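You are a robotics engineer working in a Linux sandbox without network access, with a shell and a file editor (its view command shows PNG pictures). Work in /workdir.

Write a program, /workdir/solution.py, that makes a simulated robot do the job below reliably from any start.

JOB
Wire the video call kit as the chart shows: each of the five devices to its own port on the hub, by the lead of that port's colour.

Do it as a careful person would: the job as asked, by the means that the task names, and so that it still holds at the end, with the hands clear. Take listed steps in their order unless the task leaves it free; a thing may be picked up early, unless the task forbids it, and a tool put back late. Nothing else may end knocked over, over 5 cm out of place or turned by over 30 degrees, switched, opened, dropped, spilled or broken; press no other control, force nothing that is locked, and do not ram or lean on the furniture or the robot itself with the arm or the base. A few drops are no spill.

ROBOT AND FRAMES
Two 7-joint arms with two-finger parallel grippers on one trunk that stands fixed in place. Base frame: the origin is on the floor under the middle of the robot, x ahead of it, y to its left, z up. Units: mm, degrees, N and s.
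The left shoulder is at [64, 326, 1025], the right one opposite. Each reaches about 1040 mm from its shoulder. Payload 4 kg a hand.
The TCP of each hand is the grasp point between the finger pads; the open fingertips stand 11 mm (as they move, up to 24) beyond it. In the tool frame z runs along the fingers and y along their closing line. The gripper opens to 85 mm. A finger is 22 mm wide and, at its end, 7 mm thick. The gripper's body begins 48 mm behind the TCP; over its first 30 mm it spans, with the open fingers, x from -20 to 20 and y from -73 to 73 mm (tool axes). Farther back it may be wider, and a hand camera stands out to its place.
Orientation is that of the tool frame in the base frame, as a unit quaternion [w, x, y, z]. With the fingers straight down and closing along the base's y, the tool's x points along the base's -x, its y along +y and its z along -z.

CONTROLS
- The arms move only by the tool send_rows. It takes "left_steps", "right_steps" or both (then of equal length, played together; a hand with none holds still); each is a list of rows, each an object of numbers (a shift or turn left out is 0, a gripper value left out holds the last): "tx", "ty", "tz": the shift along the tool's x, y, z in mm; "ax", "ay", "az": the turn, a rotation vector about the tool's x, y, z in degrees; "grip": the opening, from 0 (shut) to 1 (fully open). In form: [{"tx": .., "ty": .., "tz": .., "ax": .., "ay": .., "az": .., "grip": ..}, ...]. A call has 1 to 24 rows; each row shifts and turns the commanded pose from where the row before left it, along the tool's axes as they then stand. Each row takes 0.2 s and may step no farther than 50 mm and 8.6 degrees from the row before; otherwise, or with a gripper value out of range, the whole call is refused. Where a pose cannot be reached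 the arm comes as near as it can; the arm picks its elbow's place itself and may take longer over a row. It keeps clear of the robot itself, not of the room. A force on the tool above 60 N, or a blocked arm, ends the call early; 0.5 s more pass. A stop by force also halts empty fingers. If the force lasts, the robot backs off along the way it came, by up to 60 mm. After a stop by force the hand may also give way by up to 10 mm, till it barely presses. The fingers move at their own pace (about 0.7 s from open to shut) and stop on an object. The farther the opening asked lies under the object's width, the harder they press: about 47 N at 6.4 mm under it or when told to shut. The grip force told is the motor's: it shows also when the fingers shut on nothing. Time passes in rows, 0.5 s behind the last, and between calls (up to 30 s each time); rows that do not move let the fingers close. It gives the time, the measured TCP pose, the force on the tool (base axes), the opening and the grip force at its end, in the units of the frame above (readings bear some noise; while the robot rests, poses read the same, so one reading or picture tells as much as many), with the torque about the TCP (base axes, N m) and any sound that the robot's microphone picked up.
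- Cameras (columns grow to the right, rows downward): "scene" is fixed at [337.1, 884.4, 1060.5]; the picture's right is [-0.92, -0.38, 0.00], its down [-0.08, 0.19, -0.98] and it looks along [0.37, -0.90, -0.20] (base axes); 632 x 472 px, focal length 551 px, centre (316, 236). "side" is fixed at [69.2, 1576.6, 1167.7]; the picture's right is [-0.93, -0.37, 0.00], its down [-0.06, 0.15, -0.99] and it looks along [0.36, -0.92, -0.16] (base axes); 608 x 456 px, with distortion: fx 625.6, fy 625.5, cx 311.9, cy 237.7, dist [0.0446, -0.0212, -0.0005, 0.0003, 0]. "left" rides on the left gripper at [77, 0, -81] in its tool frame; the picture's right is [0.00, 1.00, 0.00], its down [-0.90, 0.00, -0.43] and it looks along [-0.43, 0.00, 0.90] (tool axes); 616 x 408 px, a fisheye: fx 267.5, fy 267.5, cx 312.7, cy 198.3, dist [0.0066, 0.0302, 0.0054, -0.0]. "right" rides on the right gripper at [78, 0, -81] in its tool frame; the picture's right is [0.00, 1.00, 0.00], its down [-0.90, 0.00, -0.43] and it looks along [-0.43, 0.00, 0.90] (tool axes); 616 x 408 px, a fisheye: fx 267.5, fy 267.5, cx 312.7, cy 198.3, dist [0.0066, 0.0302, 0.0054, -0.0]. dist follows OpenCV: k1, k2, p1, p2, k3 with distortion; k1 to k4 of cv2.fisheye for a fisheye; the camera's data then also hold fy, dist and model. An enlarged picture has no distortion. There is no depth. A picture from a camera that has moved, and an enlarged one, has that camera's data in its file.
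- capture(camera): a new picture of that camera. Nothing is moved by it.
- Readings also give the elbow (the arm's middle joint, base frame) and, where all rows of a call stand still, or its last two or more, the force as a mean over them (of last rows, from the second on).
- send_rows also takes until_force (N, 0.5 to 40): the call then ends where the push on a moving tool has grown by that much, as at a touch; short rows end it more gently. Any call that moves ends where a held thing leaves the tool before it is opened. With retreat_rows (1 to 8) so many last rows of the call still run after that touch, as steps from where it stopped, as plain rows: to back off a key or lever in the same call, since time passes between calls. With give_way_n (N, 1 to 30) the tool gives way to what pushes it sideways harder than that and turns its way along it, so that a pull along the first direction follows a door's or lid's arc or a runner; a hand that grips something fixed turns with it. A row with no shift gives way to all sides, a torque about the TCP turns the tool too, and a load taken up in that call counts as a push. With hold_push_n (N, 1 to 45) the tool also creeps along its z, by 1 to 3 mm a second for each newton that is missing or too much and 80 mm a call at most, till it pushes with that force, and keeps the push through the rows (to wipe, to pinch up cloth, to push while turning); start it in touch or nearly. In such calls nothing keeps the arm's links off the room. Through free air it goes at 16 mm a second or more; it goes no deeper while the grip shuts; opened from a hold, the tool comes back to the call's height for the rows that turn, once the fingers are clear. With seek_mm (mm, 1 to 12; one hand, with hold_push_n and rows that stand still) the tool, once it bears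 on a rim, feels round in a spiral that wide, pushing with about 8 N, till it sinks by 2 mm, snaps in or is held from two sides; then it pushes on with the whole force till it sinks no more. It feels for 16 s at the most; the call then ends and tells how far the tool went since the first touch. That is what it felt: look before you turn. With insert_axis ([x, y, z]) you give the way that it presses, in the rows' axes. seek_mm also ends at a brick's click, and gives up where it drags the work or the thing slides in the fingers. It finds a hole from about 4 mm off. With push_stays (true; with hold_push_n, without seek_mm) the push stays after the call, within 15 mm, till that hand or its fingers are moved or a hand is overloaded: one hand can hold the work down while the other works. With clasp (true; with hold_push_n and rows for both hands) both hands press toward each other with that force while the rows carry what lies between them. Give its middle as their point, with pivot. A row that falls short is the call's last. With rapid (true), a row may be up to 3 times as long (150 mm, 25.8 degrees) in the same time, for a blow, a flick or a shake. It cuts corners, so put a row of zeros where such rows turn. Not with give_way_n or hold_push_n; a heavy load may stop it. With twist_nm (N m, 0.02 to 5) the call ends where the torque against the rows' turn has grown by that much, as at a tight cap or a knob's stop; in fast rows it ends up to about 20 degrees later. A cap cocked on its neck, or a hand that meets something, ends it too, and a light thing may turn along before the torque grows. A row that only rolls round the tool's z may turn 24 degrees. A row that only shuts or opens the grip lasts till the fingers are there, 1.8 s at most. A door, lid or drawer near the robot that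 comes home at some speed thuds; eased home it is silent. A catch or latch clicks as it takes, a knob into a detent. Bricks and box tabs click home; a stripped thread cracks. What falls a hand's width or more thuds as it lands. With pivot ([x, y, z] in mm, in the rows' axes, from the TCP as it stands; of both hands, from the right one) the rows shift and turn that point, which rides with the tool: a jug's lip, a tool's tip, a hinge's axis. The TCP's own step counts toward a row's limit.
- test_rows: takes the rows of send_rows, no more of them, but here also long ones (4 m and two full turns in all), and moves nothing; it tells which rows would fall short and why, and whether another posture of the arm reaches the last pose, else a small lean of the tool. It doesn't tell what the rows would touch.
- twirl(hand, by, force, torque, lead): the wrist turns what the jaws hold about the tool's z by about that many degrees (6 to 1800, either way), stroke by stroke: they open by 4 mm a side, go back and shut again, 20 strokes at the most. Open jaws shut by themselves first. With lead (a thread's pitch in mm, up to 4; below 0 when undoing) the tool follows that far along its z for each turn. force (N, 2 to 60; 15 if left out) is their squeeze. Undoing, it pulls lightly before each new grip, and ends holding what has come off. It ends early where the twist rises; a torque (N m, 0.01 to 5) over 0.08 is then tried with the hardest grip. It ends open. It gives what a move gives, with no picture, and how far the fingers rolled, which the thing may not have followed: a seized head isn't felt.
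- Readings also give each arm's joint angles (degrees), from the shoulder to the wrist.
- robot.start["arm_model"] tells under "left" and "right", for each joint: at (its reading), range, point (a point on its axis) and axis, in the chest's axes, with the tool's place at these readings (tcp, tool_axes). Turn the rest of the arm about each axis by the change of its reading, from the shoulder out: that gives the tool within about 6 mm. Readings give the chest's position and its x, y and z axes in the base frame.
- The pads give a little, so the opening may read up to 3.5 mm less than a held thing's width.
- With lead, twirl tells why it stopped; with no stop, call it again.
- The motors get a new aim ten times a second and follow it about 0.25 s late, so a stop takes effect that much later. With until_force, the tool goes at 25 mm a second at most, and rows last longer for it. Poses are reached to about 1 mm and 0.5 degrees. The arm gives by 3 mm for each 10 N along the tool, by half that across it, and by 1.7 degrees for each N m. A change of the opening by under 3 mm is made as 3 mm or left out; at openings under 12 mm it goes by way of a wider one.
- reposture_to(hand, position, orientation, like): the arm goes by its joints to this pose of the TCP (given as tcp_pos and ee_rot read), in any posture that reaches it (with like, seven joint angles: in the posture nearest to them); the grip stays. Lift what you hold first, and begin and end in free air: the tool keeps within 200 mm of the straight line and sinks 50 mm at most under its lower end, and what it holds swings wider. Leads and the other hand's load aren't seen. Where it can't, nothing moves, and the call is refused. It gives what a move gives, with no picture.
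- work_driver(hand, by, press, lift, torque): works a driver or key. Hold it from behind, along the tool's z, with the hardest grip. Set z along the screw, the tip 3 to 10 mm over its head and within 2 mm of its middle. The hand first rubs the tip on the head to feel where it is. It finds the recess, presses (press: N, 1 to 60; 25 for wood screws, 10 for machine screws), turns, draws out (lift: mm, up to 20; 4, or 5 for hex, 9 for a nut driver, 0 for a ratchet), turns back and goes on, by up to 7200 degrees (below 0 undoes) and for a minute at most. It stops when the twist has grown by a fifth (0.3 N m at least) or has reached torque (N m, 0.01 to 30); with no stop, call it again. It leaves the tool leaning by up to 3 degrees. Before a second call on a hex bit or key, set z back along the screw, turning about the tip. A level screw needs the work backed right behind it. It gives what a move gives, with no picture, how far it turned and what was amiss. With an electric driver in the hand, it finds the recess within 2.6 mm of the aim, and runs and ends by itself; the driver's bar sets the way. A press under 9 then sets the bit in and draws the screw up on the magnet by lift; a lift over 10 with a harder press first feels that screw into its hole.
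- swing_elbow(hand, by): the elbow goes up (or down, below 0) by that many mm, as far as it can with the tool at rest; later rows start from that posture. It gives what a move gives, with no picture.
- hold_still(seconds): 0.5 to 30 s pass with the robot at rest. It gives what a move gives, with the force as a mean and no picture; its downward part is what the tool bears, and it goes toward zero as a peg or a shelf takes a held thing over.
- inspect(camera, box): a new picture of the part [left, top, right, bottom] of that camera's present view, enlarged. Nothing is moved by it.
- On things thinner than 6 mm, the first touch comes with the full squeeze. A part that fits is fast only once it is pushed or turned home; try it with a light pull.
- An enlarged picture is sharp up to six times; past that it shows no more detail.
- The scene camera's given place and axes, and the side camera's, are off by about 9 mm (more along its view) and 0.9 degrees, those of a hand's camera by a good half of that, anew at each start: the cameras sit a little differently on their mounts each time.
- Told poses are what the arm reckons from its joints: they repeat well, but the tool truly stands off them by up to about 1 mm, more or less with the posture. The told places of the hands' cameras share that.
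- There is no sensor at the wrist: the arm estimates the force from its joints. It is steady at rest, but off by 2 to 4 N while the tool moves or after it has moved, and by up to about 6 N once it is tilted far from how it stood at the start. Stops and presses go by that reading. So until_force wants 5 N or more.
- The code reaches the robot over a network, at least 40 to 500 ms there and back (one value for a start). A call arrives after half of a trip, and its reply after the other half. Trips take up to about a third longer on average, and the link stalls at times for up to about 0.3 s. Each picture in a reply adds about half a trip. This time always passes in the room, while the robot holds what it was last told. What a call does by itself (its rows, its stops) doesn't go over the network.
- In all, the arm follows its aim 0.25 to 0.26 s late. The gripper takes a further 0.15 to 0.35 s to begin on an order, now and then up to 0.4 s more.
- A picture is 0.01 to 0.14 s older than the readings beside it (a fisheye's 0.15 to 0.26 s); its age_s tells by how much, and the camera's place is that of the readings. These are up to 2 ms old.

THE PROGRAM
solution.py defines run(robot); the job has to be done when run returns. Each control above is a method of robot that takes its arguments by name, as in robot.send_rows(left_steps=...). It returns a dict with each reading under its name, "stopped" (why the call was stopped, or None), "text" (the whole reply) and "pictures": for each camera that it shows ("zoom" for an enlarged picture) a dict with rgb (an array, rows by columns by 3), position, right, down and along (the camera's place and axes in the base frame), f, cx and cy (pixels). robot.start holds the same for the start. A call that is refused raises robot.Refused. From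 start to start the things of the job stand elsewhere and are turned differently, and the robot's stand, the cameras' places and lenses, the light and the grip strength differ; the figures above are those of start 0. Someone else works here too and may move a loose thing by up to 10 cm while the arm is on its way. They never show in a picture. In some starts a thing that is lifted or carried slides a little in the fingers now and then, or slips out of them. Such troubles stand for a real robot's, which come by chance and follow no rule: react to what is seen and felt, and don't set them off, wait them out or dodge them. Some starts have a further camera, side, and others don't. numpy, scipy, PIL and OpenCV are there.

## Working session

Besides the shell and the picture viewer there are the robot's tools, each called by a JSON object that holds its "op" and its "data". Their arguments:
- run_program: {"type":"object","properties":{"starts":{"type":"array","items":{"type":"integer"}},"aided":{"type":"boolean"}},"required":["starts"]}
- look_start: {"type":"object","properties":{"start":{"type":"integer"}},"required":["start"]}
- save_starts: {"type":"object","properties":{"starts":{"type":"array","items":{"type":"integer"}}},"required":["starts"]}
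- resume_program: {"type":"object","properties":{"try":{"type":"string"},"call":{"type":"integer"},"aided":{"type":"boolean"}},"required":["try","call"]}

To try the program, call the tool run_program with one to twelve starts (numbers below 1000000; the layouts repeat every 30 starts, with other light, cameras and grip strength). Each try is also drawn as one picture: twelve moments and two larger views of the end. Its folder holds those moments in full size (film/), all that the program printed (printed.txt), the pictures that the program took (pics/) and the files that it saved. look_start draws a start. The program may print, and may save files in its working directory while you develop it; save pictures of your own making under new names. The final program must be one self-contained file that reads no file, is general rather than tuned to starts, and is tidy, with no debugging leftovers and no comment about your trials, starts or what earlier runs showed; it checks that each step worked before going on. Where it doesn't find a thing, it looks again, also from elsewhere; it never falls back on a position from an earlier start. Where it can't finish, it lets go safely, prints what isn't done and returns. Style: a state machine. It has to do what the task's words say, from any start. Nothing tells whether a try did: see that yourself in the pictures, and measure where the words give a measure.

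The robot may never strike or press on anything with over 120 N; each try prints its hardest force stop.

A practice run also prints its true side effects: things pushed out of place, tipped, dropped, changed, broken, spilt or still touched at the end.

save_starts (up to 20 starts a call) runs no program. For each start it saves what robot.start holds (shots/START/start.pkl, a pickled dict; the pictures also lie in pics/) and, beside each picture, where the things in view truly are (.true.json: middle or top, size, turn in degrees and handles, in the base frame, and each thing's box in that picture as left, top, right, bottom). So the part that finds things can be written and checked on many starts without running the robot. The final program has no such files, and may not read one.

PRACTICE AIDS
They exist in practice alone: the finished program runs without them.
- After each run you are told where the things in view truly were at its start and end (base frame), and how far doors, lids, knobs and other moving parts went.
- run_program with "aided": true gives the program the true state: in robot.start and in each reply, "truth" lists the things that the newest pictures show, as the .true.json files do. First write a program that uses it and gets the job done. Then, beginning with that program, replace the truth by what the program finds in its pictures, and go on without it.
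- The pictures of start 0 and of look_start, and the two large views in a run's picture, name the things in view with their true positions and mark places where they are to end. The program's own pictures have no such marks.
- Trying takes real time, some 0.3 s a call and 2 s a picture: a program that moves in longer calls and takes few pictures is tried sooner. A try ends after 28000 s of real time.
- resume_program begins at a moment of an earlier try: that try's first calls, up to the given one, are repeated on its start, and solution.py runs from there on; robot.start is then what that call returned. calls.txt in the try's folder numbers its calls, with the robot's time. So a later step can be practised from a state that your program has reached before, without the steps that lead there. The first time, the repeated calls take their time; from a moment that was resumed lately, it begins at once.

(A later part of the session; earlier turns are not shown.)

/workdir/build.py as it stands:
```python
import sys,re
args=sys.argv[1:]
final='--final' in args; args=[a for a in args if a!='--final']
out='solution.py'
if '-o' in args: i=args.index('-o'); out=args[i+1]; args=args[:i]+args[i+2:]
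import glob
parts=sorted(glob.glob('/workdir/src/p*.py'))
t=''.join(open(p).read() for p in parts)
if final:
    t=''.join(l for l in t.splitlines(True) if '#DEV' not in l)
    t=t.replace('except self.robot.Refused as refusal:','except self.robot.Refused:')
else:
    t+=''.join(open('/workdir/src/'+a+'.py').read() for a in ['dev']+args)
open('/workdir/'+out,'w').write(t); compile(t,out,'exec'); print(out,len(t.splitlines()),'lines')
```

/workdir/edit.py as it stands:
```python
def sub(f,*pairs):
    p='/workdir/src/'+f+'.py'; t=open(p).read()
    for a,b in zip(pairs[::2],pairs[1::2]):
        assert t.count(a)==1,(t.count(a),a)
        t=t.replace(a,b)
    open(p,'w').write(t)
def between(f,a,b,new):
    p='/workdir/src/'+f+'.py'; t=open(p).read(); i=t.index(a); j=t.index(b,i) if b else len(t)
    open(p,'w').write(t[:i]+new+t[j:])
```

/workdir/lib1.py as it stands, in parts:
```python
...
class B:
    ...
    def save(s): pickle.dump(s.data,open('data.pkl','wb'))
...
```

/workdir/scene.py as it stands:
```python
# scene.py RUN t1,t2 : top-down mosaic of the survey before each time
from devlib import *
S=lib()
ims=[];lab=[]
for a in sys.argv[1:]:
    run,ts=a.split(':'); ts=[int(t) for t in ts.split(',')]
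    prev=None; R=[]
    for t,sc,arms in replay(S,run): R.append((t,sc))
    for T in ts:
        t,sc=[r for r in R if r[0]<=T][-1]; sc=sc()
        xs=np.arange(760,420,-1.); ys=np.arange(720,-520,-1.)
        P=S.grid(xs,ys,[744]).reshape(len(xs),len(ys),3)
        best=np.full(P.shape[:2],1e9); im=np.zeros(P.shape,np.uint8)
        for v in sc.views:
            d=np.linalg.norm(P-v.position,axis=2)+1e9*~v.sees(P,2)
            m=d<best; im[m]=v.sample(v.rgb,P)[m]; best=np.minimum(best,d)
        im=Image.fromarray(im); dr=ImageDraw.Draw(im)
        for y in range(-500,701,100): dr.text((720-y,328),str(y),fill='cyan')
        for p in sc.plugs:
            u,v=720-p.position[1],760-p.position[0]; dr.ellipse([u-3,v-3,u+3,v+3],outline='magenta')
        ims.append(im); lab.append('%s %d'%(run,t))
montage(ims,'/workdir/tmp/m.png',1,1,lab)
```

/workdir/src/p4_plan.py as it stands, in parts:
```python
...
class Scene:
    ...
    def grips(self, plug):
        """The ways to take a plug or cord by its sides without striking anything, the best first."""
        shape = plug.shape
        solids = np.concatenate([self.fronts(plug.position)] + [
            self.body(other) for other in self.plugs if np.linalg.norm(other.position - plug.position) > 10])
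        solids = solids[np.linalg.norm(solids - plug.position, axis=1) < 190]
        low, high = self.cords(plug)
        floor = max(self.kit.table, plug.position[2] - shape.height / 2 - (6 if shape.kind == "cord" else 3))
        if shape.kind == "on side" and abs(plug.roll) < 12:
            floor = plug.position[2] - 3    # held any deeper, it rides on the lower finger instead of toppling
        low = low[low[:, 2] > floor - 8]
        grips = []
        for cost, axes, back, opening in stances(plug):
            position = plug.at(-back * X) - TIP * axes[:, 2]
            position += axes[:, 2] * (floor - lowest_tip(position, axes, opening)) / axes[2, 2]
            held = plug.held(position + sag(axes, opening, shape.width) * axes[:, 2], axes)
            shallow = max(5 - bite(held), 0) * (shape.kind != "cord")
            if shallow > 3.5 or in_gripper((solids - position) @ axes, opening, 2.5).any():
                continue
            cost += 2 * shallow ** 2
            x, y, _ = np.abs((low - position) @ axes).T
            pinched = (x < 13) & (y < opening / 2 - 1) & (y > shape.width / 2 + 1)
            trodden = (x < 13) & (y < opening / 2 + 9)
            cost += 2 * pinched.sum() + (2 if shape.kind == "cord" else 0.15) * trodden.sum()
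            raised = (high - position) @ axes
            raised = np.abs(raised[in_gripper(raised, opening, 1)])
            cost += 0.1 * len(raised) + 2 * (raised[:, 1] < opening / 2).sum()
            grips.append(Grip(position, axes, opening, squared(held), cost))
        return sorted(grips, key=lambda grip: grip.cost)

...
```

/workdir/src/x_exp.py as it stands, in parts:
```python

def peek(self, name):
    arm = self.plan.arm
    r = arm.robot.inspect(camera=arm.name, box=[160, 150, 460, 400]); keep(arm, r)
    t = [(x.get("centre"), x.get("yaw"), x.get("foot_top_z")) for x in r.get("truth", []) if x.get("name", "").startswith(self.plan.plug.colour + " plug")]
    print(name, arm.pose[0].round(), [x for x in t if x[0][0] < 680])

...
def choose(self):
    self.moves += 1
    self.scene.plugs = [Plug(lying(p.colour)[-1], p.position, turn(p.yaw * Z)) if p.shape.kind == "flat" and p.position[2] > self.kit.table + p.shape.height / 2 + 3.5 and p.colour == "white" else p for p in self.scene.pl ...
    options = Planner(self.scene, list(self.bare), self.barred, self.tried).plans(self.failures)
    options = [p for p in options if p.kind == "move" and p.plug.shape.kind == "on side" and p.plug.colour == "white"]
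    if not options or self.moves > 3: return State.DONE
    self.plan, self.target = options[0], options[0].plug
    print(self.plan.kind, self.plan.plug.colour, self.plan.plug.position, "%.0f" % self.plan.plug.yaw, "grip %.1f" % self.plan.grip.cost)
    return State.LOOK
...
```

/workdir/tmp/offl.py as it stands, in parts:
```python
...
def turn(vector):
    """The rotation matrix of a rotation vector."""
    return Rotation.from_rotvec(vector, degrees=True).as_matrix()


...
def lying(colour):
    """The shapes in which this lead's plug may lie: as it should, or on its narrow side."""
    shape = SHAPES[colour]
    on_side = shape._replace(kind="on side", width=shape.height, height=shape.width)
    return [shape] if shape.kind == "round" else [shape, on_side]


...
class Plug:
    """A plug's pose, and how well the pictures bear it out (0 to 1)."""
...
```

{"op": "resume_program", "data": {"try": "031_start563", "call": 909, "aided": true}}

```text
start 563: the program ran to its end; ended at 2595 s after 53 calls; force stops 0; side effects: none; picture: runs/036_start563/film.png
truly, at the start (base frame, mm): blue lead middle [600.0, 421.0, 742.0]; blue plug middle [648.0, 551.0, 745.0], turned -36.0 degrees; blue plug middle [684.0, 526.0, 746.0], turned -36.0 degrees; yellow lead middle [546.0, -144.0, 743.0]; yellow plug middle [509.0, -44.0, 747.0], turned 8.0 degrees; yellow plug middle [552.0, -38.0, 747.0], turned 8.0 degrees; green lead middle [646.0, 87.0, 743.0]; green plug middle [584.0, 189.0, 747.0], turned 21.0 degrees; green plug middle [625.0, 205.0, 747.0], turned 21.0 degrees; red lead middle [508.0, 364.0, 742.0]; red plug middle [546.0, 484.0, 746.0], turned -28.0 degrees; red plug middle [585.0, 463.0, 746.0], turned -28.0 degrees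; white lead middle [676.0, -38.0, 743.0]; white plug middle [639.0, 104.0, 746.0], turned 28.0 degrees; white plug middle [678.0, 125.0, 746.0], turned 28.0 degrees
truly, at the end (base frame, mm): blue lead middle [602.0, 402.0, 763.0]; blue plug middle [689.0, 254.0, 782.0], turned -91.0 degrees; blue plug middle [689.0, 550.0, 782.0], turned -90.0 degrees; yellow lead middle [604.0, 359.0, 762.0]; yellow plug middle [691.0, 298.0, 782.0], turned -90.0 degrees; yellow plug middle [691.0, 418.0, 782.0], turned -89.0 degrees; green lead middle [606.0, 94.0, 760.0]; green plug middle [691.0, 210.0, 782.0], turned 90.0 degrees; green plug middle [607.0, 128.0, 754.0], turned -129.0 degrees; red lead middle [567.0, 87.0, 756.0]; red plug middle [691.0, 122.0, 782.0], turned -90.0 degrees; red plug middle [583.0, 188.0, 748.0], turned -25.0 degrees; white lead middle [618.0, -81.0, 755.0]; white plug middle [688.0, 164.0, 782.0], turned -85.0 degrees; white plug middle [559.0, -215.0, 750.0], turned 178.0 degrees
move white [ 584.9 -166.8  750.8] 61 grip 0.7
held [-3.5  0.4 24.1] move [array([ 580., -236.]), 60, -52]
after [ 581. -236.  836.] [([559.0, -215.0, 750.0], 178.0, [740.0, 760.0])]
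[('flat', array([ 558., -216.,  749.]))]
```

```bash
cd /workdir; python3 - <<'EOF'
p='/workdir/src/x_exp.py'; t=open(p).read()
t=t.replace('''p.shape.kind == "flat" and p.position[2] > self.kit.table + p.shape.height / 2 + 3.5 and''','''p.shape.kind == "flat" and SIDE[0] and''').replace('Plug(lying(p.colour)[-1], p.position, turn(p.yaw * Z))','Plug(lying(p.colour)[-1], np.array([*p.position[:2], self.kit.table + 10.5]), turn(p.yaw * Z))')
t=t.replace('''    print(name, arm''','''    SIDE[0] = any(x[0][0] < 680 and x[2][1] > 758 for x in t)
    print(name, arm''').replace('def peek','SIDE = [True]\ndef peek')
open(p,'w').write(t)
EOF
python3 build.py x_resume x_exp
```

```text
solution.py 1923 lines
```

{"op": "resume_program", "data": {"try": "031_start563", "call": 909, "aided": true}}

```text
start 563: the program ran to its end; ended at 2636 s after 65 calls; force stops 0; side effects: none; picture: runs/037_start563/film.png
truly, at the start (base frame, mm): blue lead middle [600.0, 421.0, 742.0]; blue plug middle [648.0, 551.0, 745.0], turned -36.0 degrees; blue plug middle [684.0, 526.0, 746.0], turned -36.0 degrees; yellow lead middle [546.0, -144.0, 743.0]; yellow plug middle [509.0, -44.0, 747.0], turned 8.0 degrees; yellow plug middle [552.0, -38.0, 747.0], turned 8.0 degrees; green lead middle [646.0, 87.0, 743.0]; green plug middle [584.0, 189.0, 747.0], turned 21.0 degrees; green plug middle [625.0, 205.0, 747.0], turned 21.0 degrees; red lead middle [508.0, 364.0, 742.0]; red plug middle [546.0, 484.0, 746.0], turned -28.0 degrees; red plug middle [585.0, 463.0, 746.0], turned -28.0 degrees; white lead middle [676.0, -38.0, 743.0]; white plug middle [639.0, 104.0, 746.0], turned 28.0 degrees; white plug middle [678.0, 125.0, 746.0], turned 28.0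 degrees
truly, at the end (base frame, mm): blue lead middle [602.0, 402.0, 763.0]; blue plug middle [689.0, 254.0, 782.0], turned -91.0 degrees; blue plug middle [689.0, 550.0, 782.0], turned -90.0 degrees; yellow lead middle [604.0, 359.0, 762.0]; yellow plug middle [691.0, 298.0, 782.0], turned -90.0 degrees; yellow plug middle [691.0, 418.0, 782.0], turned -89.0 degrees; green lead middle [606.0, 94.0, 760.0]; green plug middle [691.0, 210.0, 782.0], turned 90.0 degrees; green plug middle [605.0, 129.0, 754.0], turned -127.0 degrees; red lead middle [567.0, 87.0, 756.0]; red plug middle [691.0, 122.0, 782.0], turned -90.0 degrees; red plug middle [583.0, 188.0, 748.0], turned -25.0 degrees; white lead middle [614.0, -80.0, 755.0]; white plug middle [688.0, 164.0, 782.0], turned -85.0 degrees; white plug middle [555.0, -202.0, 750.0], turned 165.0 degrees
move white [ 585.1 -166.6  750.9] 61 grip 0.7
held [-3.6  0.5 23.4] move [array([ 580., -236.]), 60, -52]
after [ 581. -236.  835.] [([555.0, -202.0, 750.0], 165.0, [740.0, 760.0])]
[('flat', array([ 555., -203.,  750.]))]
move white [ 554.9 -203.   750.8] 75 grip 4.1
move white [ 555.5 -203.6  750.8] 75 grip 4.1
```

```bash
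cd /workdir; grep -v "pic \|  \. " runs/037_start563/log.txt | cut -c1-150 | grep -v "plug [rg]" | tail -22; ./py scene.py 037_start563:0,9999 
```

```text
    5 kit resumed
    5 == SURVEY
   38 plug white on side [ 585.1 -166.6  750.9] yaw 61 pitch 3 score 0.92
   38 == CHOOSE
   39 == LOOK
   58 close on side [ 585.1 -168.2  752.7] yaw 60.6 pitch 0.2 roll 0.8 [[0.42, 0.34], [1.0, 1.0]]
   58 grip 24 [-2.  -0.  22.8] tilt 8 lean -0 cost 0.7
   58 == GRASP
   66 touch False short 0.2
   70 width 12.1
   71 held white [1.4, 0.5, 0.0, 0.4, -0.0, -0.1] tip [1.4 0.4 0. ] score 0.99 w 12.1
   71 wide white [1.4, 0.5, 0.0, 0.4, -0.0, -0.1] tip [1.4 0.4 0. ] score 0.99 w 12.1
   71 == CARRY
  100 == LET_GO
  150 plug white flat [ 554.9 -203.   750. ] yaw 75 pitch -2 score 0.59
  150 == CHOOSE
  151 == LOOK
  171 close flat [ 555.5 -203.6  751.1] yaw 75.2 pitch -0.6 roll -21.2 [[1.0, 1.0], [0.86, 0.47]]
  171 == CHOOSE
  171 == LOOK
  177 close flat [ 555.6 -203.2  751.3] yaw 75.1 pitch -0.7 roll -21.3 [[0.99, 1.0], [0.87, 0.5]]
  177 == CHOOSETraceback (most recent call last):
  File "/workdir/scene.py", line 10, in <module>
    t,sc=[r for r in R if r[0]<=T][-1]; sc=sc()
         ~~~~~~~~~~~~~~~~~~~~~~~~~^^^^
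IndexError: list index out of range
```

View /workdir/tmp/m.png

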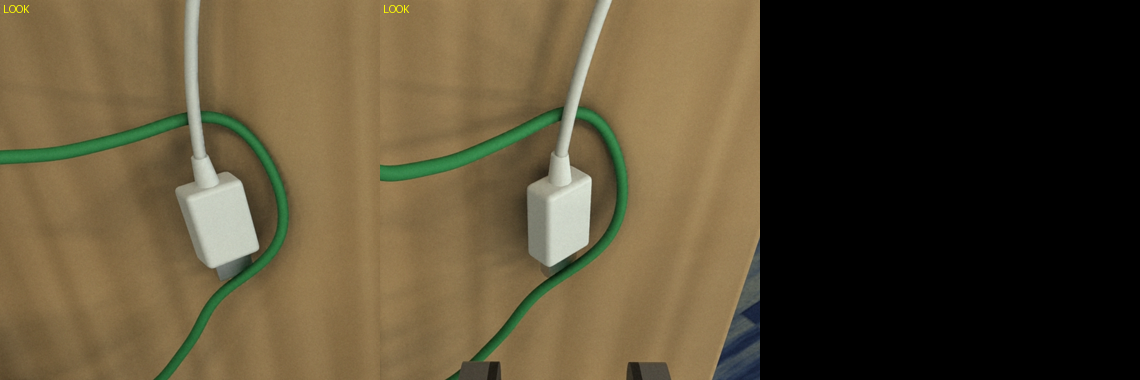

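```bash
cd /workdir; ./py - <<'EOF'
from edit import *
sub('p4_plan','''        if shape.kind == "on side" and abs(plug.roll) < 12:
            floor = plug.position[2] - 3    # held any deeper, it rides on the lower finger instead of toppling
''','')
EOF
./py mkresume.py 031_start563 3790; python3 build.py x_resume
```

```text
call ['1099', '2936.9', 's', 'send_rows'] wired [False, np.True_, np.True_, np.True_, np.True_, np.True_, np.True_, np.True_, np.True_, np.True_]
solution.py 1891 lines
```

{"op": "resume_program", "data": {"try": "031_start563", "call": 1099, "aided": true}}

```text
start 563: the program ran to its end; ended at 3256 s after 115 calls; force stops 0; side effects: none; picture: runs/038_start563/film.png
truly, at the start (base frame, mm): blue lead middle [600.0, 421.0, 742.0]; blue plug middle [648.0, 551.0, 745.0], turned -36.0 degrees; blue plug middle [684.0, 526.0, 746.0], turned -36.0 degrees; yellow lead middle [546.0, -144.0, 743.0]; yellow plug middle [509.0, -44.0, 747.0], turned 8.0 degrees; yellow plug middle [552.0, -38.0, 747.0], turned 8.0 degrees; green lead middle [646.0, 87.0, 743.0]; green plug middle [584.0, 189.0, 747.0], turned 21.0 degrees; green plug middle [625.0, 205.0, 747.0], turned 21.0 degrees; red lead middle [508.0, 364.0, 742.0]; red plug middle [546.0, 484.0, 746.0], turned -28.0 degrees; red plug middle [585.0, 463.0, 746.0], turned -28.0 degrees; white lead middle [676.0, -38.0, 743.0]; white plug middle [639.0, 104.0, 746.0], turned 28.0 degrees; white plug middle [678.0, 125.0, 746.0], turned 28.0 degrees
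truly, at the end (base frame, mm): blue lead middle [602.0, 402.0, 763.0]; blue plug middle [689.0, 254.0, 782.0], turned -91.0 degrees; blue plug middle [689.0, 550.0, 782.0], turned -90.0 degrees; yellow lead middle [604.0, 359.0, 762.0]; yellow plug middle [691.0, 298.0, 782.0], turned -90.0 degrees; yellow plug middle [691.0, 418.0, 782.0], turned -89.0 degrees; green lead middle [685.0, 106.0, 788.0]; green plug middle [691.0, 209.0, 782.0], turned 91.0 degrees; green plug middle [691.0, 10.0, 782.0], turned 89.0 degrees; red lead middle [591.0, 11.0, 771.0]; red plug middle [691.0, 122.0, 782.0], turned -90.0 degrees; red plug middle [692.0, -108.0, 782.0], turned -90.0 degrees; white lead middle [640.0, -67.0, 773.0]; white plug middle [688.0, 166.0, 782.0], turned -91.0 degrees; white plug middle [688.0, -235.0, 782.0], turned 89.0 degrees
```

```bash
cd /workdir; python3 build.py; python3 build.py --final -o tmp/final.py; python3 lint.py tmp/final.py | grep -v "unused def\|left 5"; cp solution.py tmp/solution_039.py; mkdir -p tmp/src_039; cp src/p*.py tmp/src_039/
```

```text
solution.py 1873 lines
tmp/final.py 1813 lines
```

{"op": "run_program", "data": {"starts": [568,569,572,573,574,577,580,582,583,589,591,593]}}

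```text
start 568: the program ran to its end; ended at 1346 s after 637 calls; force stops 0; side effects: none; picture: runs/039_start568/film.png
truly, at the start (base frame, mm): blue lead middle [657.0, 214.0, 742.0]; blue plug middle [646.0, 350.0, 745.0], turned -5.0 degrees; blue plug middle [690.0, 347.0, 745.0], turned -5.0 degrees; yellow lead middle [545.0, -228.0, 743.0]; yellow plug middle [529.0, -122.0, 747.0], turned -3.0 degrees; yellow plug middle [573.0, -124.0, 747.0], turned -3.0 degrees; green lead middle [522.0, -11.0, 743.0]; green plug middle [548.0, 105.0, 747.0], turned -23.0 degrees; green plug middle [589.0, 88.0, 747.0], turned -23.0 degrees; red lead middle [545.0, 361.0, 743.0]; red plug middle [585.0, 479.0, 746.0], turned -29.0 degrees; red plug middle [623.0, 458.0, 746.0], turned -29.0 degrees; white lead middle [621.0, -180.0, 742.0]; white plug middle [624.0, -17.0, 746.0], turned -25.0 degrees; white plug middle [664.0, -36.0, 746.0], turned -25.0 degrees
truly, at the end (base frame, mm): blue lead middle [583.0, 310.0, 771.0]; blue plug middle [690.0, 449.0, 782.0], turned -89.0 degrees; blue plug middle [689.0, 154.0, 781.0], turned 88.0 degrees; yellow lead middle [601.0, 260.0, 770.0]; yellow plug middle [691.0, 198.0, 782.0], turned -91.0 degrees; yellow plug middle [692.0, 317.0, 782.0], turned -90.0 degrees; green lead middle [587.0, 10.0, 761.0]; green plug middle [691.0, 109.0, 782.0], turned -90.0 degrees; green plug middle [691.0, -90.0, 782.0], turned -90.0 degrees; red lead middle [583.0, -92.0, 765.0]; red plug middle [691.0, 22.0, 782.0], turned -90.0 degrees; red plug middle [691.0, -208.0, 782.0], turned -90.0 degrees; white lead middle [579.0, -138.0, 754.0]; white plug middle [688.0, -335.0, 781.0], turned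 -92.0 degrees; white plug middle [689.0, 66.0, 781.0], turned 91.0 degrees

start 569: the program ran to its end; ended at 1671 s after 781 calls; force stops 0; side effects: none; picture: runs/039_start569/film.png
truly, at the start (base frame, mm): blue lead middle [592.0, 278.0, 742.0]; blue plug middle [635.0, 408.0, 745.0], turned -28.0 degrees; blue plug middle [674.0, 388.0, 745.0], turned -28.0 degrees; yellow lead middle [528.0, -254.0, 743.0]; yellow plug middle [522.0, -147.0, 747.0], turned -8.0 degrees; yellow plug middle [565.0, -154.0, 747.0], turned -8.0 degrees; green lead middle [600.0, -29.0, 743.0]; green plug middle [566.0, 74.0, 747.0], turned 26.0 degrees; green plug middle [606.0, 93.0, 747.0], turned 26.0 degrees; red lead middle [662.0, 395.0, 746.0]; red plug middle [635.0, 509.0, 746.0], turned 14.0 degrees; red plug middle [677.0, 519.0, 746.0], turned 14.0 degrees; white lead middle [671.0, -237.0, 742.0]; white plug middle [636.0, -92.0, 746.0], turned 23.0 degrees; white plug middle [677.0, -74.0, 746.0], turned 23.0 degrees
truly, at the end (base frame, mm): blue lead middle [595.0, 300.0, 765.0]; blue plug middle [689.0, 154.0, 782.0], turned -90.0 degrees; blue plug middle [688.0, 449.0, 782.0], turned -87.0 degrees; yellow lead middle [601.0, 258.0, 772.0]; yellow plug middle [691.0, 198.0, 782.0], turned -91.0 degrees; yellow plug middle [691.0, 318.0, 782.0], turned -90.0 degrees; green lead middle [588.0, 20.0, 761.0]; green plug middle [691.0, 110.0, 782.0], turned -90.0 degrees; green plug middle [691.0, -90.0, 782.0], turned -90.0 degrees; red lead middle [585.0, -85.0, 762.0]; red plug middle [692.0, 22.0, 782.0], turned -89.0 degrees; red plug middle [691.0, -208.0, 782.0], turned -90.0 degrees; white lead middle [577.0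, -123.0, 758.0]; white plug middle [689.0, 66.0, 782.0], turned -90.0 degrees; white plug middle [689.0, -335.0, 782.0], turned -90.0 degrees

start 572: the program ran to its end; ended at 1537 s after 718 calls; force stops 0; side effects: none; picture: runs/039_start572/film.png
truly, at the start (base frame, mm): blue lead middle [667.0, 171.0, 742.0]; blue plug middle [638.0, 301.0, 745.0], turned 10.0 degrees; blue plug middle [682.0, 309.0, 745.0], turned 10.0 degrees; yellow lead middle [626.0, -281.0, 743.0]; yellow plug middle [588.0, -182.0, 747.0], turned 9.0 degrees; yellow plug middle [631.0, -175.0, 747.0], turned 9.0 degrees; green lead middle [588.0, -14.0, 743.0]; green plug middle [571.0, 102.0, 747.0], turned 4.0 degrees; green plug middle [615.0, 105.0, 747.0], turned 4.0 degrees; red lead middle [546.0, 348.0, 743.0]; red plug middle [584.0, 467.0, 746.0], turned -28.0 degrees; red plug middle [622.0, 446.0, 746.0], turned -28.0 degrees; white lead middle [678.0, -217.0, 773.0]; white plug middle [621.0, -81.0, 746.0], turned 17.0 degrees; white plug middle [663.0, -68.0, 746.0], turned 17.0 degrees
truly, at the end (base frame, mm): blue lead middle [584.0, 314.0, 769.0]; blue plug middle [690.0, 449.0, 782.0], turned -89.0 degrees; blue plug middle [689.0, 154.0, 782.0], turned 89.0 degrees; yellow lead middle [601.0, 259.0, 770.0]; yellow plug middle [691.0, 198.0, 782.0], turned -91.0 degrees; yellow plug middle [692.0, 318.0, 782.0], turned -90.0 degrees; green lead middle [594.0, 14.0, 759.0]; green plug middle [691.0, 109.0, 782.0], turned -89.0 degrees; green plug middle [691.0, -90.0, 782.0], turned -91.0 degrees; red lead middle [585.0, -93.0, 761.0]; red plug middle [692.0, 22.0, 782.0], turned -90.0 degrees; red plug middle [692.0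, -208.0, 782.0], turned -90.0 degrees; white lead middle [573.0, -135.0, 757.0]; white plug middle [689.0, 65.0, 782.0], turned -89.0 degrees; white plug middle [689.0, -335.0, 782.0], turned 89.0 degrees

start 573: the program ran to its end; ended at 2695 s after 936 calls; force stops 0; side effects: none; picture: runs/039_start573/film.png
truly, at the start (base frame, mm): blue lead middle [663.0, 275.0, 742.0]; blue plug middle [644.0, 408.0, 745.0], turned 6.0 degrees; blue plug middle [688.0, 412.0, 745.0], turned 6.0 degrees; yellow lead middle [564.0, -200.0, 745.0]; yellow plug middle [548.0, -93.0, 747.0], turned -2.0 degrees; yellow plug middle [585.0, -98.0, 747.0], turned 0.0 degrees; green lead middle [536.0, 70.0, 743.0]; green plug middle [543.0, 190.0, 747.0], turned -14.0 degrees; green plug middle [586.0, 179.0, 747.0], turned -14.0 degrees; red lead middle [586.0, 469.0, 743.0]; red plug middle [634.0, 585.0, 746.0], turned -33.0 degrees; red plug middle [671.0, 561.0, 746.0], turned -33.0 degrees; white lead middle [585.0, -103.0, 742.0]; white plug middle [625.0, 52.0, 746.0], turned -22.0 degrees; white plug middle [666.0, 35.0, 746.0], turned -23.0 degrees
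truly, at the end (base frame, mm): blue lead middle [580.0, 357.0, 760.0]; blue plug middle [690.0, 499.0, 782.0], turned -89.0 degrees; blue plug middle [689.0, 204.0, 781.0], turned -92.0 degrees; yellow lead middle [603.0, 308.0, 765.0]; yellow plug middle [692.0, 248.0, 782.0], turned -91.0 degrees; yellow plug middle [692.0, 368.0, 782.0], turned -90.0 degrees; green lead middle [624.0, 51.0, 770.0]; green plug middle [691.0, 159.0, 782.0], turned -89.0 degrees; green plug middle [691.0, -40.0, 782.0], turned -91.0 degrees; red lead middle [585.0, -43.0, 760.0]; red plug middle [691.0, 72.0, 782.0], turned -90.0 degrees; red plug middle [692.0, -158.0, 782.0], turned -90.0 degrees; white lead middle [614.0, -100.0, 764.0]; white plug middle [688.0, -284.0, 782.0], turned -94.0 degrees; white plug middle [689.0, 115.0, 782.0], turned -90.0 degrees

start 574: the program ran to its end; ended at 1954 s after 765 calls; force stops 0; side effects: none; picture: runs/039_start574/film.png
truly, at the start (base frame, mm): blue lead middle [597.0, 329.0, 742.0]; blue plug middle [640.0, 460.0, 745.0], turned -27.0 degrees; blue plug middle [679.0, 440.0, 745.0], turned -27.0 degrees; yellow lead middle [595.0, -201.0, 743.0]; yellow plug middle [540.0, -109.0, 747.0], turned 19.0 degrees; yellow plug middle [582.0, -96.0, 747.0], turned 19.0 degrees; green lead middle [563.0, 3.0, 743.0]; green plug middle [528.0, 118.0, 747.0], turned 6.0 degrees; green plug middle [572.0, 123.0, 747.0], turned 6.0 degrees; red lead middle [510.0, 269.0, 742.0]; red plug middle [523.0, 393.0, 746.0], turned -16.0 degrees; red plug middle [565.0, 381.0, 746.0], turned -16.0 degrees; white lead middle [572.0, -151.0, 747.0]; white plug middle [640.0, -12.0, 746.0], turned -30.0 degrees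; white plug middle [678.0, -35.0, 746.0], turned -31.0 degrees
truly, at the end (base frame, mm): blue lead middle [601.0, 352.0, 764.0]; blue plug middle [689.0, 204.0, 782.0], turned -91.0 degrees; blue plug middle [689.0, 500.0, 781.0], turned -90.0 degrees; yellow lead middle [593.0, 302.0, 763.0]; yellow plug middle [691.0, 368.0, 782.0], turned -90.0 degrees; yellow plug middle [691.0, 248.0, 782.0], turned -90.0 degrees; green lead middle [613.0, 52.0, 780.0]; green plug middle [691.0, 160.0, 782.0], turned -90.0 degrees; green plug middle [691.0, -40.0, 782.0], turned 90.0 degrees; red lead middle [624.0, -49.0, 765.0]; red plug middle [692.0, 72.0, 782.0], turned -90.0 degrees; red plug middle [692.0, -158.0, 782.0], turned -90.0 degrees; white lead middle [572.0, -80.0, 758.0]; white plug middle [689.0, 116.0, 782.0], turned -90.0 degrees; white plug middle [689.0, -284.0, 782.0], turned -92.0 degrees

start 577: the program ran to its end; ended at 1542 s after 594 calls; force stops 0; side effects: none; picture: runs/039_start577/film.png
truly, at the start (base frame, mm): blue lead middle [575.0, 308.0, 742.0]; blue plug middle [624.0, 436.0, 745.0], turned -30.0 degrees; blue plug middle [662.0, 413.0, 745.0], turned -30.0 degrees; yellow lead middle [593.0, -200.0, 743.0]; yellow plug middle [532.0, -112.0, 747.0], turned 23.0 degrees; yellow plug middle [572.0, -95.0, 747.0], turned 23.0 degrees; green lead middle [559.0, -1.0, 743.0]; green plug middle [515.0, 101.0, 747.0], turned 15.0 degrees; green plug middle [558.0, 112.0, 747.0], turned 15.0 degrees; red lead middle [637.0, 403.0, 746.0]; red plug middle [599.0, 520.0, 746.0], turned 7.0 degrees; red plug middle [642.0, 526.0, 746.0], turned 7.0 degrees; white lead middle [614.0, -30.0, 746.0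]; white plug middle [620.0, 128.0, 746.0], turned -12.0 degrees; white plug middle [664.0, 119.0, 746.0], turned -12.0 degrees
truly, at the end (base frame, mm): blue lead middle [600.0, 354.0, 763.0]; blue plug middle [688.0, 205.0, 781.0], turned -95.0 degrees; blue plug middle [690.0, 500.0, 782.0], turned -90.0 degrees; yellow lead middle [594.0, 300.0, 760.0]; yellow plug middle [692.0, 367.0, 782.0], turned -89.0 degrees; yellow plug middle [691.0, 247.0, 782.0], turned -89.0 degrees; green lead middle [589.0, 65.0, 759.0]; green plug middle [691.0, 159.0, 782.0], turned -90.0 degrees; green plug middle [691.0, -40.0, 782.0], turned -90.0 degrees; red lead middle [584.0, -44.0, 763.0]; red plug middle [692.0, 72.0, 782.0], turned -90.0 degrees; red plug middle [692.0, -158.0, 782.0], turned -90.0 degrees; white lead middle [575.0, -72.0, 754.0]; white plug middle [689.0, 116.0, 782.0], turned -90.0 degrees; white plug middle [689.0, -285.0, 782.0], turned -91.0 degrees

start 580: the program ran to its end; ended at 1695 s after 676 calls; force stops 0; side effects: none; picture: runs/039_start580/film.png
truly, at the start (base frame, mm): blue lead middle [641.0, 278.0, 742.0]; blue plug middle [633.0, 415.0, 745.0], turned -6.0 degrees; blue plug middle [677.0, 410.0, 745.0], turned -6.0 degrees; yellow lead middle [529.0, -207.0, 743.0]; yellow plug middle [508.0, -102.0, 747.0], turned -1.0 degrees; yellow plug middle [552.0, -103.0, 747.0], turned -1.0 degrees; green lead middle [604.0, 61.0, 743.0]; green plug middle [549.0, 167.0, 747.0], turned 17.0 degrees; green plug middle [591.0, 180.0, 747.0], turned 17.0 degrees; red lead middle [612.0, 403.0, 743.0]; red plug middle [594.0, 503.0, 746.0], turned 32.0 degrees; red plug middle [632.0, 526.0,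 746.0], turned 32.0 degrees; white lead middle [652.0, -35.0, 743.0]; white plug middle [641.0, 119.0, 746.0], turned 7.0 degrees; white plug middle [685.0, 124.0, 746.0], turned 7.0 degrees
truly, at the end (base frame, mm): blue lead middle [603.0, 352.0, 761.0]; blue plug middle [689.0, 204.0, 782.0], turned -91.0 degrees; blue plug middle [689.0, 500.0, 781.0], turned -90.0 degrees; yellow lead middle [590.0, 306.0, 773.0]; yellow plug middle [692.0, 368.0, 782.0], turned -89.0 degrees; yellow plug middle [692.0, 248.0, 782.0], turned -90.0 degrees; green lead middle [636.0, 26.0, 772.0]; green plug middle [691.0, 159.0, 782.0], turned -89.0 degrees; green plug middle [691.0, -40.0, 782.0], turned -90.0 degrees; red lead middle [591.0, -31.0, 761.0]; red plug middle [691.0, 72.0, 782.0], turned -90.0 degrees; red plug middle [691.0, -158.0, 782.0], turned -90.0 degrees; white lead middle [605.0, -84.0, 756.0]; white plug middle [689.0, -284.0, 782.0], turned -93.0 degrees; white plug middle [689.0, 116.0, 782.0], turned -90.0 degrees

start 582: the program ran to its end; ended at 1898 s after 680 calls; force stops 0; side effects: none; picture: runs/039_start582/film.png
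truly, at the start (base frame, mm): blue lead middle [639.0, 277.0, 742.0]; blue plug middle [639.0, 417.0, 745.0], turned -18.0 degrees; blue plug middle [681.0, 403.0, 745.0], turned -19.0 degrees; yellow lead middle [535.0, -149.0, 743.0]; yellow plug middle [543.0, -42.0, 747.0], turned -16.0 degrees; yellow plug middle [585.0, -54.0, 747.0], turned -16.0 degrees; green lead middle [572.0, 71.0, 743.0]; green plug middle [556.0, 190.0, 747.0], turned -2.0 degrees; green plug middle [600.0, 188.0, 747.0], turned -5.0 degrees; red lead middle [643.0, 473.0, 743.0]; red plug middle [647.0, 565.0, 746.0], turned 29.0 degrees; red plug middle [685.0, 586.0, 746.0], turned 28.0 degrees; white lead middle [641.0, -53.0, 742.0]; white plug middle [611.0, 103.0, 746.0], turned 2.0 degrees; white plug middle [653.0, 106.0, 746.0], turned 4.0 degrees
truly, at the end (base frame, mm): blue lead middle [601.0, 404.0, 764.0]; blue plug middle [689.0, 254.0, 782.0], turned -91.0 degrees; blue plug middle [690.0, 550.0, 782.0], turned -90.0 degrees; yellow lead middle [592.0, 357.0, 761.0]; yellow plug middle [692.0, 418.0, 782.0], turned -90.0 degrees; yellow plug middle [691.0, 298.0, 782.0], turned -90.0 degrees; green lead middle [586.0, 108.0, 763.0]; green plug middle [691.0, 209.0, 782.0], turned -89.0 degrees; green plug middle [691.0, 10.0, 782.0], turned -90.0 degrees; red lead middle [589.0, 23.0, 766.0]; red plug middle [692.0, 122.0, 782.0], turned -90.0 degrees; red plug middle [691.0, -108.0, 781.0], turned -89.0 degrees; white lead middle [576.0, -31.0, 765.0]; white plug middle [689.0, 165.0, 782.0], turned -89.0 degrees; white plug middle [689.0, -235.0, 782.0], turned 90.0 degrees

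start 583: the program ran to its end; ended at 1264 s after 571 calls; force stops 0; side effects: none; picture: runs/039_start583/film.png
truly, at the start (base frame, mm): blue lead middle [616.0, 244.0, 742.0]; blue plug middle [623.0, 384.0, 745.0], turned -25.0 degrees; blue plug middle [663.0, 365.0, 745.0], turned -25.0 degrees; yellow lead middle [521.0, -201.0, 743.0]; yellow plug middle [526.0, -94.0, 747.0], turned -15.0 degrees; yellow plug middle [568.0, -105.0, 747.0], turned -15.0 degrees; green lead middle [526.0, 55.0, 743.0]; green plug middle [532.0, 174.0, 747.0], turned -13.0 degrees; green plug middle [574.0, 164.0, 747.0], turned -13.0 degrees; red lead middle [631.0, 444.0, 743.0]; red plug middle [647.0, 542.0, 746.0], turned 14.0 degrees; red plug middle [690.0, 553.0, 746.0], turned 14.0 degrees; white lead middle [628.0, -43.0, 742.0]; white plug middle [644.0, 116.0, 746.0], turned -14.0 degrees; white plug middle [687.0, 105.0, 746.0], turned -14.0 degrees
truly, at the end (base frame, mm): blue lead middle [601.0, 304.0, 765.0]; blue plug middle [689.0, 154.0, 782.0], turned -91.0 degrees; blue plug middle [689.0, 450.0, 782.0], turned -90.0 degrees; yellow lead middle [603.0, 261.0, 763.0]; yellow plug middle [691.0, 198.0, 782.0], turned -91.0 degrees; yellow plug middle [691.0, 318.0, 782.0], turned -89.0 degrees; green lead middle [624.0, -2.0, 772.0]; green plug middle [691.0, 110.0, 782.0], turned -89.0 degrees; green plug middle [691.0, -90.0, 782.0], turned -90.0 degrees; red lead middle [589.0, -77.0, 762.0]; red plug middle [691.0, 22.0, 782.0], turned -90.0 degrees; red plug middle [692.0, -208.0, 782.0], turned -90.0 degrees; white lead middle [582.0, -141.0, 755.0]; white plug middle [689.0, 66.0, 782.0], turned -90.0 degrees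; white plug middle [689.0, -335.0, 782.0], turned -91.0 degrees

start 589: the program ran to its end; ended at 1575 s after 591 calls; force stops 0; side effects: none; picture: runs/039_start589/film.png
truly, at the start (base frame, mm): blue lead middle [608.0, 394.0, 742.0]; blue plug middle [615.0, 531.0, 745.0], turned -12.0 degrees; blue plug middle [658.0, 522.0, 745.0], turned -12.0 degrees; yellow lead middle [589.0, -159.0, 743.0]; yellow plug middle [540.0, -64.0, 747.0], turned 15.0 degrees; yellow plug middle [583.0, -53.0, 747.0], turned 15.0 degrees; green lead middle [596.0, 69.0, 743.0]; green plug middle [551.0, 163.0, 747.0], turned 40.0 degrees; green plug middle [584.0, 191.0, 747.0], turned 40.0 degrees; red lead middle [492.0, 354.0, 741.0]; red plug middle [527.0, 474.0, 746.0], turned -27.0 degrees; red plug middle [566.0, 454.0, 746.0], turned -27.0 degrees; white lead middle [636.0, -4.0, 742.0]; white plug middle [644.0, 159.0, 746.0], turned -28.0 degrees; white plug middle [683.0, 138.0, 746.0], turned -28.0 degrees
truly, at the end (base frame, mm): blue lead middle [610.0, 401.0, 767.0]; blue plug middle [689.0, 254.0, 782.0], turned -92.0 degrees; blue plug middle [689.0, 549.0, 782.0], turned -88.0 degrees; yellow lead middle [594.0, 348.0, 759.0]; yellow plug middle [692.0, 417.0, 782.0], turned -89.0 degrees; yellow plug middle [692.0, 298.0, 782.0], turned -90.0 degrees; green lead middle [589.0, 123.0, 761.0]; green plug middle [691.0, 209.0, 782.0], turned -89.0 degrees; green plug middle [691.0, 10.0, 782.0], turned -90.0 degrees; red lead middle [584.0, 8.0, 762.0]; red plug middle [691.0, 122.0, 782.0], turned -90.0 degrees; red plug middle [691.0, -108.0, 782.0], turned -90.0 degrees; white lead middle [589.0, -45.0, 752.0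]; white plug middle [689.0, 165.0, 781.0], turned -90.0 degrees; white plug middle [689.0, -235.0, 782.0], turned -92.0 degrees

start 591: the program ran to its end; ended at 1382 s after 674 calls; force stops 0; side effects: none; picture: runs/039_start591/film.png
truly, at the start (base frame, mm): blue lead middle [622.0, 200.0, 742.0]; blue plug middle [641.0, 303.0, 745.0], turned 7.0 degrees; blue plug middle [685.0, 308.0, 745.0], turned 7.0 degrees; yellow lead middle [563.0, -289.0, 743.0]; yellow plug middle [537.0, -185.0, 747.0], turned 2.0 degrees; yellow plug middle [581.0, -184.0, 747.0], turned 2.0 degrees; green lead middle [610.0, -19.0, 743.0]; green plug middle [595.0, 96.0, 747.0], turned 4.0 degrees; green plug middle [639.0, 99.0, 747.0], turned 4.0 degrees; red lead middle [632.0, 375.0, 743.0]; red plug middle [621.0, 472.0, 746.0], turned 31.0 degrees; red plug middle [659.0, 495.0, 746.0], turned 31.0 degrees; white lead middle [647.0, -199.0, 742.0]; white plug middle [638.0, -40.0, 746.0], turned -5.0 degrees; white plug middle [682.0, -44.0, 746.0], turned -5.0 degrees
truly, at the end (base frame, mm): blue lead middle [608.0, 303.0, 767.0]; blue plug middle [689.0, 154.0, 781.0], turned -90.0 degrees; blue plug middle [690.0, 449.0, 782.0], turned 91.0 degrees; yellow lead middle [590.0, 261.0, 770.0]; yellow plug middle [691.0, 317.0, 782.0], turned -90.0 degrees; yellow plug middle [691.0, 198.0, 782.0], turned -91.0 degrees; green lead middle [599.0, 9.0, 767.0]; green plug middle [691.0, 109.0, 782.0], turned -89.0 degrees; green plug middle [691.0, -90.0, 782.0], turned -91.0 degrees; red lead middle [589.0, -87.0, 759.0]; red plug middle [692.0, 22.0, 782.0], turned -89.0 degrees; red plug middle [692.0, -208.0, 782.0], turned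 -90.0 degrees; white lead middle [611.0, -146.0, 761.0]; white plug middle [689.0, -335.0, 782.0], turned -90.0 degrees; white plug middle [689.0, 65.0, 782.0], turned 91.0 degrees

start 593: the program ran to its end; ended at 1662 s after 646 calls; force stops 0; side effects: none; picture: runs/039_start593/film.png
truly, at the start (base frame, mm): blue lead middle [600.0, 420.0, 742.0]; blue plug middle [648.0, 551.0, 745.0], turned -36.0 degrees; blue plug middle [684.0, 525.0, 746.0], turned -36.0 degrees; yellow lead middle [546.0, -145.0, 743.0]; yellow plug middle [509.0, -44.0, 747.0], turned 8.0 degrees; yellow plug middle [552.0, -38.0, 747.0], turned 8.0 degrees; green lead middle [646.0, 87.0, 743.0]; green plug middle [584.0, 189.0, 747.0], turned 21.0 degrees; green plug middle [625.0, 205.0, 747.0], turned 21.0 degrees; red lead middle [508.0, 364.0, 742.0]; red plug middle [546.0, 483.0, 746.0], turned -28.0 degrees; red plug middle [585.0, 463.0, 746.0], turned -28.0 degrees; white lead middle [676.0, -39.0, 743.0]; white plug middle [639.0, 104.0, 746.0], turned 28.0 degrees; white plug middle [678.0, 124.0, 746.0], turned 28.0 degrees
truly, at the end (base frame, mm): blue lead middle [602.0, 402.0, 763.0]; blue plug middle [689.0, 254.0, 782.0], turned -91.0 degrees; blue plug middle [689.0, 550.0, 782.0], turned -90.0 degrees; yellow lead middle [603.0, 358.0, 762.0]; yellow plug middle [691.0, 298.0, 782.0], turned -90.0 degrees; yellow plug middle [690.0, 417.0, 782.0], turned -89.0 degrees; green lead middle [625.0, 79.0, 769.0]; green plug middle [691.0, 209.0, 782.0], turned 91.0 degrees; green plug middle [691.0, 9.0, 782.0], turned -90.0 degrees; red lead middle [587.0, -11.0, 764.0]; red plug middle [692.0, 122.0, 782.0], turned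 -90.0 degrees; red plug middle [692.0, -108.0, 782.0], turned -90.0 degrees; white lead middle [578.0, -26.0, 760.0]; white plug middle [689.0, 166.0, 782.0], turned -90.0 degrees; white plug middle [688.0, -235.0, 782.0], turned -92.0 degrees
```

```bash
cd /workdir; ./py mv.py $(cd runs; ls -d 039*) | cut -c1-190; grep -l FAULT runs/039*/log.txt; cat runs/039*/printed.txt
```

```text
##### 039_start568 102b 286b 393y 572y 665w 848w 947g 
  1027 r green [666 79] -> -90 g14.7  | 
  1066 r green [668 79] -> -90 g15.5 BARRED32.0 | 
  1077 pull r green cord [597 75] [600 -85] [0 -1] 72] cord742.9 w2.9 | 1162g 1267r 1522r 
##### 039_start569 128y 
  298 replug l yellow [690 198] -> 199 [560 409] w15.8 POP e4/14@15 SEAT | 
  454 l yellow [551 353] -> 319 c(z10 p0 side) | 
  472 pull l yellow cord [545 296] [580 390] [-0 1] 56] cord743. w2.2 | 
  545 l yellow [588 374] -> 319 c(z8 p0 side) | 560g 662g 
  751 l yellow [588 374] -> 319 c(z9 p-0 side) | 766r 
  991 l yellow [588 374] -> 319 c(z7 p1 side) | 1006r 
  1110 l yellow [588 374] -> 319 c(z8 p0 side) | 1123b 
  1335 l yellow [588 364] -> 319 c(z10 p-0 side) | 1350b 
  1463 l yellow [612 385] -> 319 g12.9 c(z8 p1 side) | 
  1477 pull l yellow cord [608 342] [620 290] [-0 1] 44] cord749.1 w2.5 | 1547y 
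  1647 pull r white cord [643 -245] [600 -260] [-0 1] 154] cord743. w2.2 | 1730w 1948w 
##### 039_start572 93b 278b 384y 572y 669w 
  881 pull r white cord [567 -255] [580 -336] [0 -1] 54] cord742.6 w2.0 | 958g 1072g 
  1177 pull r white cord [557 -269] [580 -336] [0 -1] 68] cord742.6 w3.2 | 
  1280 r white [557 -319] -> -336 c(z12 p0 side) | 
  1295 replug r white [689 65] -> 66 [580 -344] w21.2 POP e0/10@24 SEAT | 
  1561 r white [562 -319] -> -336 c(z11 p-12) w21.2 e0/0@24 e1/10@27 SEAT | 1683r 1900r 
##### 039_start573 143g 250g 369b 585b 693y 882y 
  994 r white [663 36] -> -286 [579 -51] g15.7 BARRED53.0 | 1003r 1290r 
  1408 pull r white cord [596 -9] [599 -61] [-0 1] 67] cord741.3 w2.8 | 1536w 
  1787 replug r white [689 -286] -> -286 [559 99] g10.4 w23.7 | 
  1836 replug r white [688 -287] -> -286 [559 99] g10.4 w23.7 | 
  1885 replug r white [688 -287] -> -286 [559 99] g10.4 w23.7 | 
  1933 replug r white [688 -287] -> -286 [559 99] g10.4 w23.7 | 
  1981 replug r white [688 -287] -> -286 [559 99] g10.4 w23.7 | 
  2033 replug r white [687 -287] -> -286 [559 99] g10.4 w23.7 | 
  2079 replug r white [687 -286] -> -286 [559 99] g10.4 w23.7 | 
  2128 replug r white [687 -287] -> -286 [559 99] g10.4 w23.7 | 
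  2182 replug r white [688 -287] -> -286 [559 99] g10.4 w23.7 | 
  2231 replug r white [687 -287] -> -286 [559 99] g10.4 w23.7 | 
  2280 pull r white cord [589 -250] [619 -61] [-0 1] 194] cord741.3 w3.2 UNWIRED | 
  2414 replug r red [685 -158] -> -158 g10.6 w12.0 POP e8/15@16 SEAT | 2533w 
##### 039_start574 139y 
  347 l yellow [581 425] -> 368 c(z6 p0 side) | 
  361 replug l yellow [690 248] -> 248 [580 458] w16.0 POP e6/14@13 SEAT | 533w 655w 
  757 l yellow [579 428] -> 368 c(z6 p1 side) | 769g 
  873 l yellow [579 429] -> 368 c(z8 p0 side) | 
  884 r green [672 149] -> -40 g18.4 w16.0 STOPPED lay | 
  998 replug l green [690 159] -> 160 [580 -100] w16.0 POP e8/13@11 SEAT | 
  1200 l yellow [579 429] -> 368 c(z7 p1 side) | 1218r 1365r 1523y 1631b 1812b 
  1915 r green [585 -77] -> -40 g38.8 c(z9 p-7) BARRED78.4 | 
  1925 replug l green [690 159] -> 160 [600 -150] w16.0 POP e8/13@11 SEAT | 2116g 
##### 039_start577 133y 355y 481w 
  644 l white [588 252] -> 117 g11.4 c(z13 p-5 side) | 
  660 pull l white cord [584 194] [620 115] [-0 1] 59] cord751.5 w2.8 | 749w 858g 974g 1092r 1370r 1486b 1680b 
##### 039_start580 119y 289y 
  387 l white [641 119] -> 116 [579 -69] w22.1 lay SHORT | 484w 681w 808g 907g 1021r 
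  1296 pull r red cord [560 -129] [579 -261] [-0 -1] 55] cord742.4 w3.2 | 1394r 
  1514 l blue [633 416] -> 204 [580 489] w16.8 LOST | 1570b 1764b 
##### 039_start582 135g 239g 353b 548b 659y 827y 935w 1185w 
  1333 pull l red cord [635 476] [581 565] [0 1] 88] cord743.1 w0.0 | 
  1406 clear l blue [690 550] [561 254] 0 0] w17.2 POP | 1535r 1780r 1897b 
##### 039_start583 129y 305y 404w 612w 718g 803g 920r 1150r 1276b 1499b 
##### 039_start589 132y 308y 416w 642w 768g 874g 999r 1226r 
  1356 l blue [659 522] -> 253 w18.4 lay | 1457b 1588b 
##### 039_start591 92g 186g 273b 460b 548y 
  721 l yellow [545 297] -> 318 g14.4 BARRED30.3 | 
  732 pull l yellow cord [523 247] [579 189] [0 -1] 55] cord742.7 w3.2 | 831y 
  937 r white [638 -39] -> -336 [580 -126] g21.1 BARRED52.6 | 945r 1177r 
  1301 r white [638 -39] -> -336 [559 74] g17.0 BARRED56.7 | 
  1315 pull r white cord [632 -121] [600 -236] [-0 1] 82] cord742.7 w2.8 | 1434w 1681w 
##### 039_start593 132g 249g 371y 558y 672r 
  887 r red [555 -93] -> -108 w12.1 e0/16@1 | 
  993 replug r red [681 -108] -> -108 w12.1 e5/15@20 SEAT | 1104b 1325b 
  1454 pull r white cord [574 -25] [600 -161] [0 1] 181] cord742.8 w2.9 | 1584w 1694w 
```

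```bash
cd /workdir; grep "plan \|plug " runs/039_start573/log.txt | awk '$1>=1780 && $1<1800 || $1>=2275 && $1<2290' | cut -c1-160; ./py scene.py 039_start573:1787,2414; ./py - <<'EOF'
from PIL import Image
im=Image.open('/workdir/tmp/m.png'); w,h=im.size
o=Image.new('RGB',(1300,340)); o.paste(im.crop((550,0,1200,340)),(0,0)); o.paste(im.crop((550,340,1200,680)),(650,0)); o.save('/workdir/tmp/m.png')
EOF
```

```text
 1787 plan replug r white flat [ 689. -286.] -> -286 [array([559.,  99.])] grip 10.4 cost 37.8
 2280 plug white on side [ 463.6 -399.   745.3] yaw 48 pitch -0 score 0.51
 2280 plan pull r white cord [ 589. -250.] -> None [array([619., -61.]), array([-0.,  1.]), 194] grip 0.0 cost 16.2
 2280 plan pull r white cord [ 583. -269.] -> None [array([619., -86.]), array([-0.,  1.]), 177] grip 0.0 cost 16.4
 2280 plan pull r white cord [ 599. -234.] -> None [array([619., -61.]), array([-0.,  1.]), 214] grip 0.0 cost 17.5
 2280 plan move r white on side [ 464. -399.] -> None [array([ 579., -211.]), 60, -52] grip 11.7 cost 34.1
```

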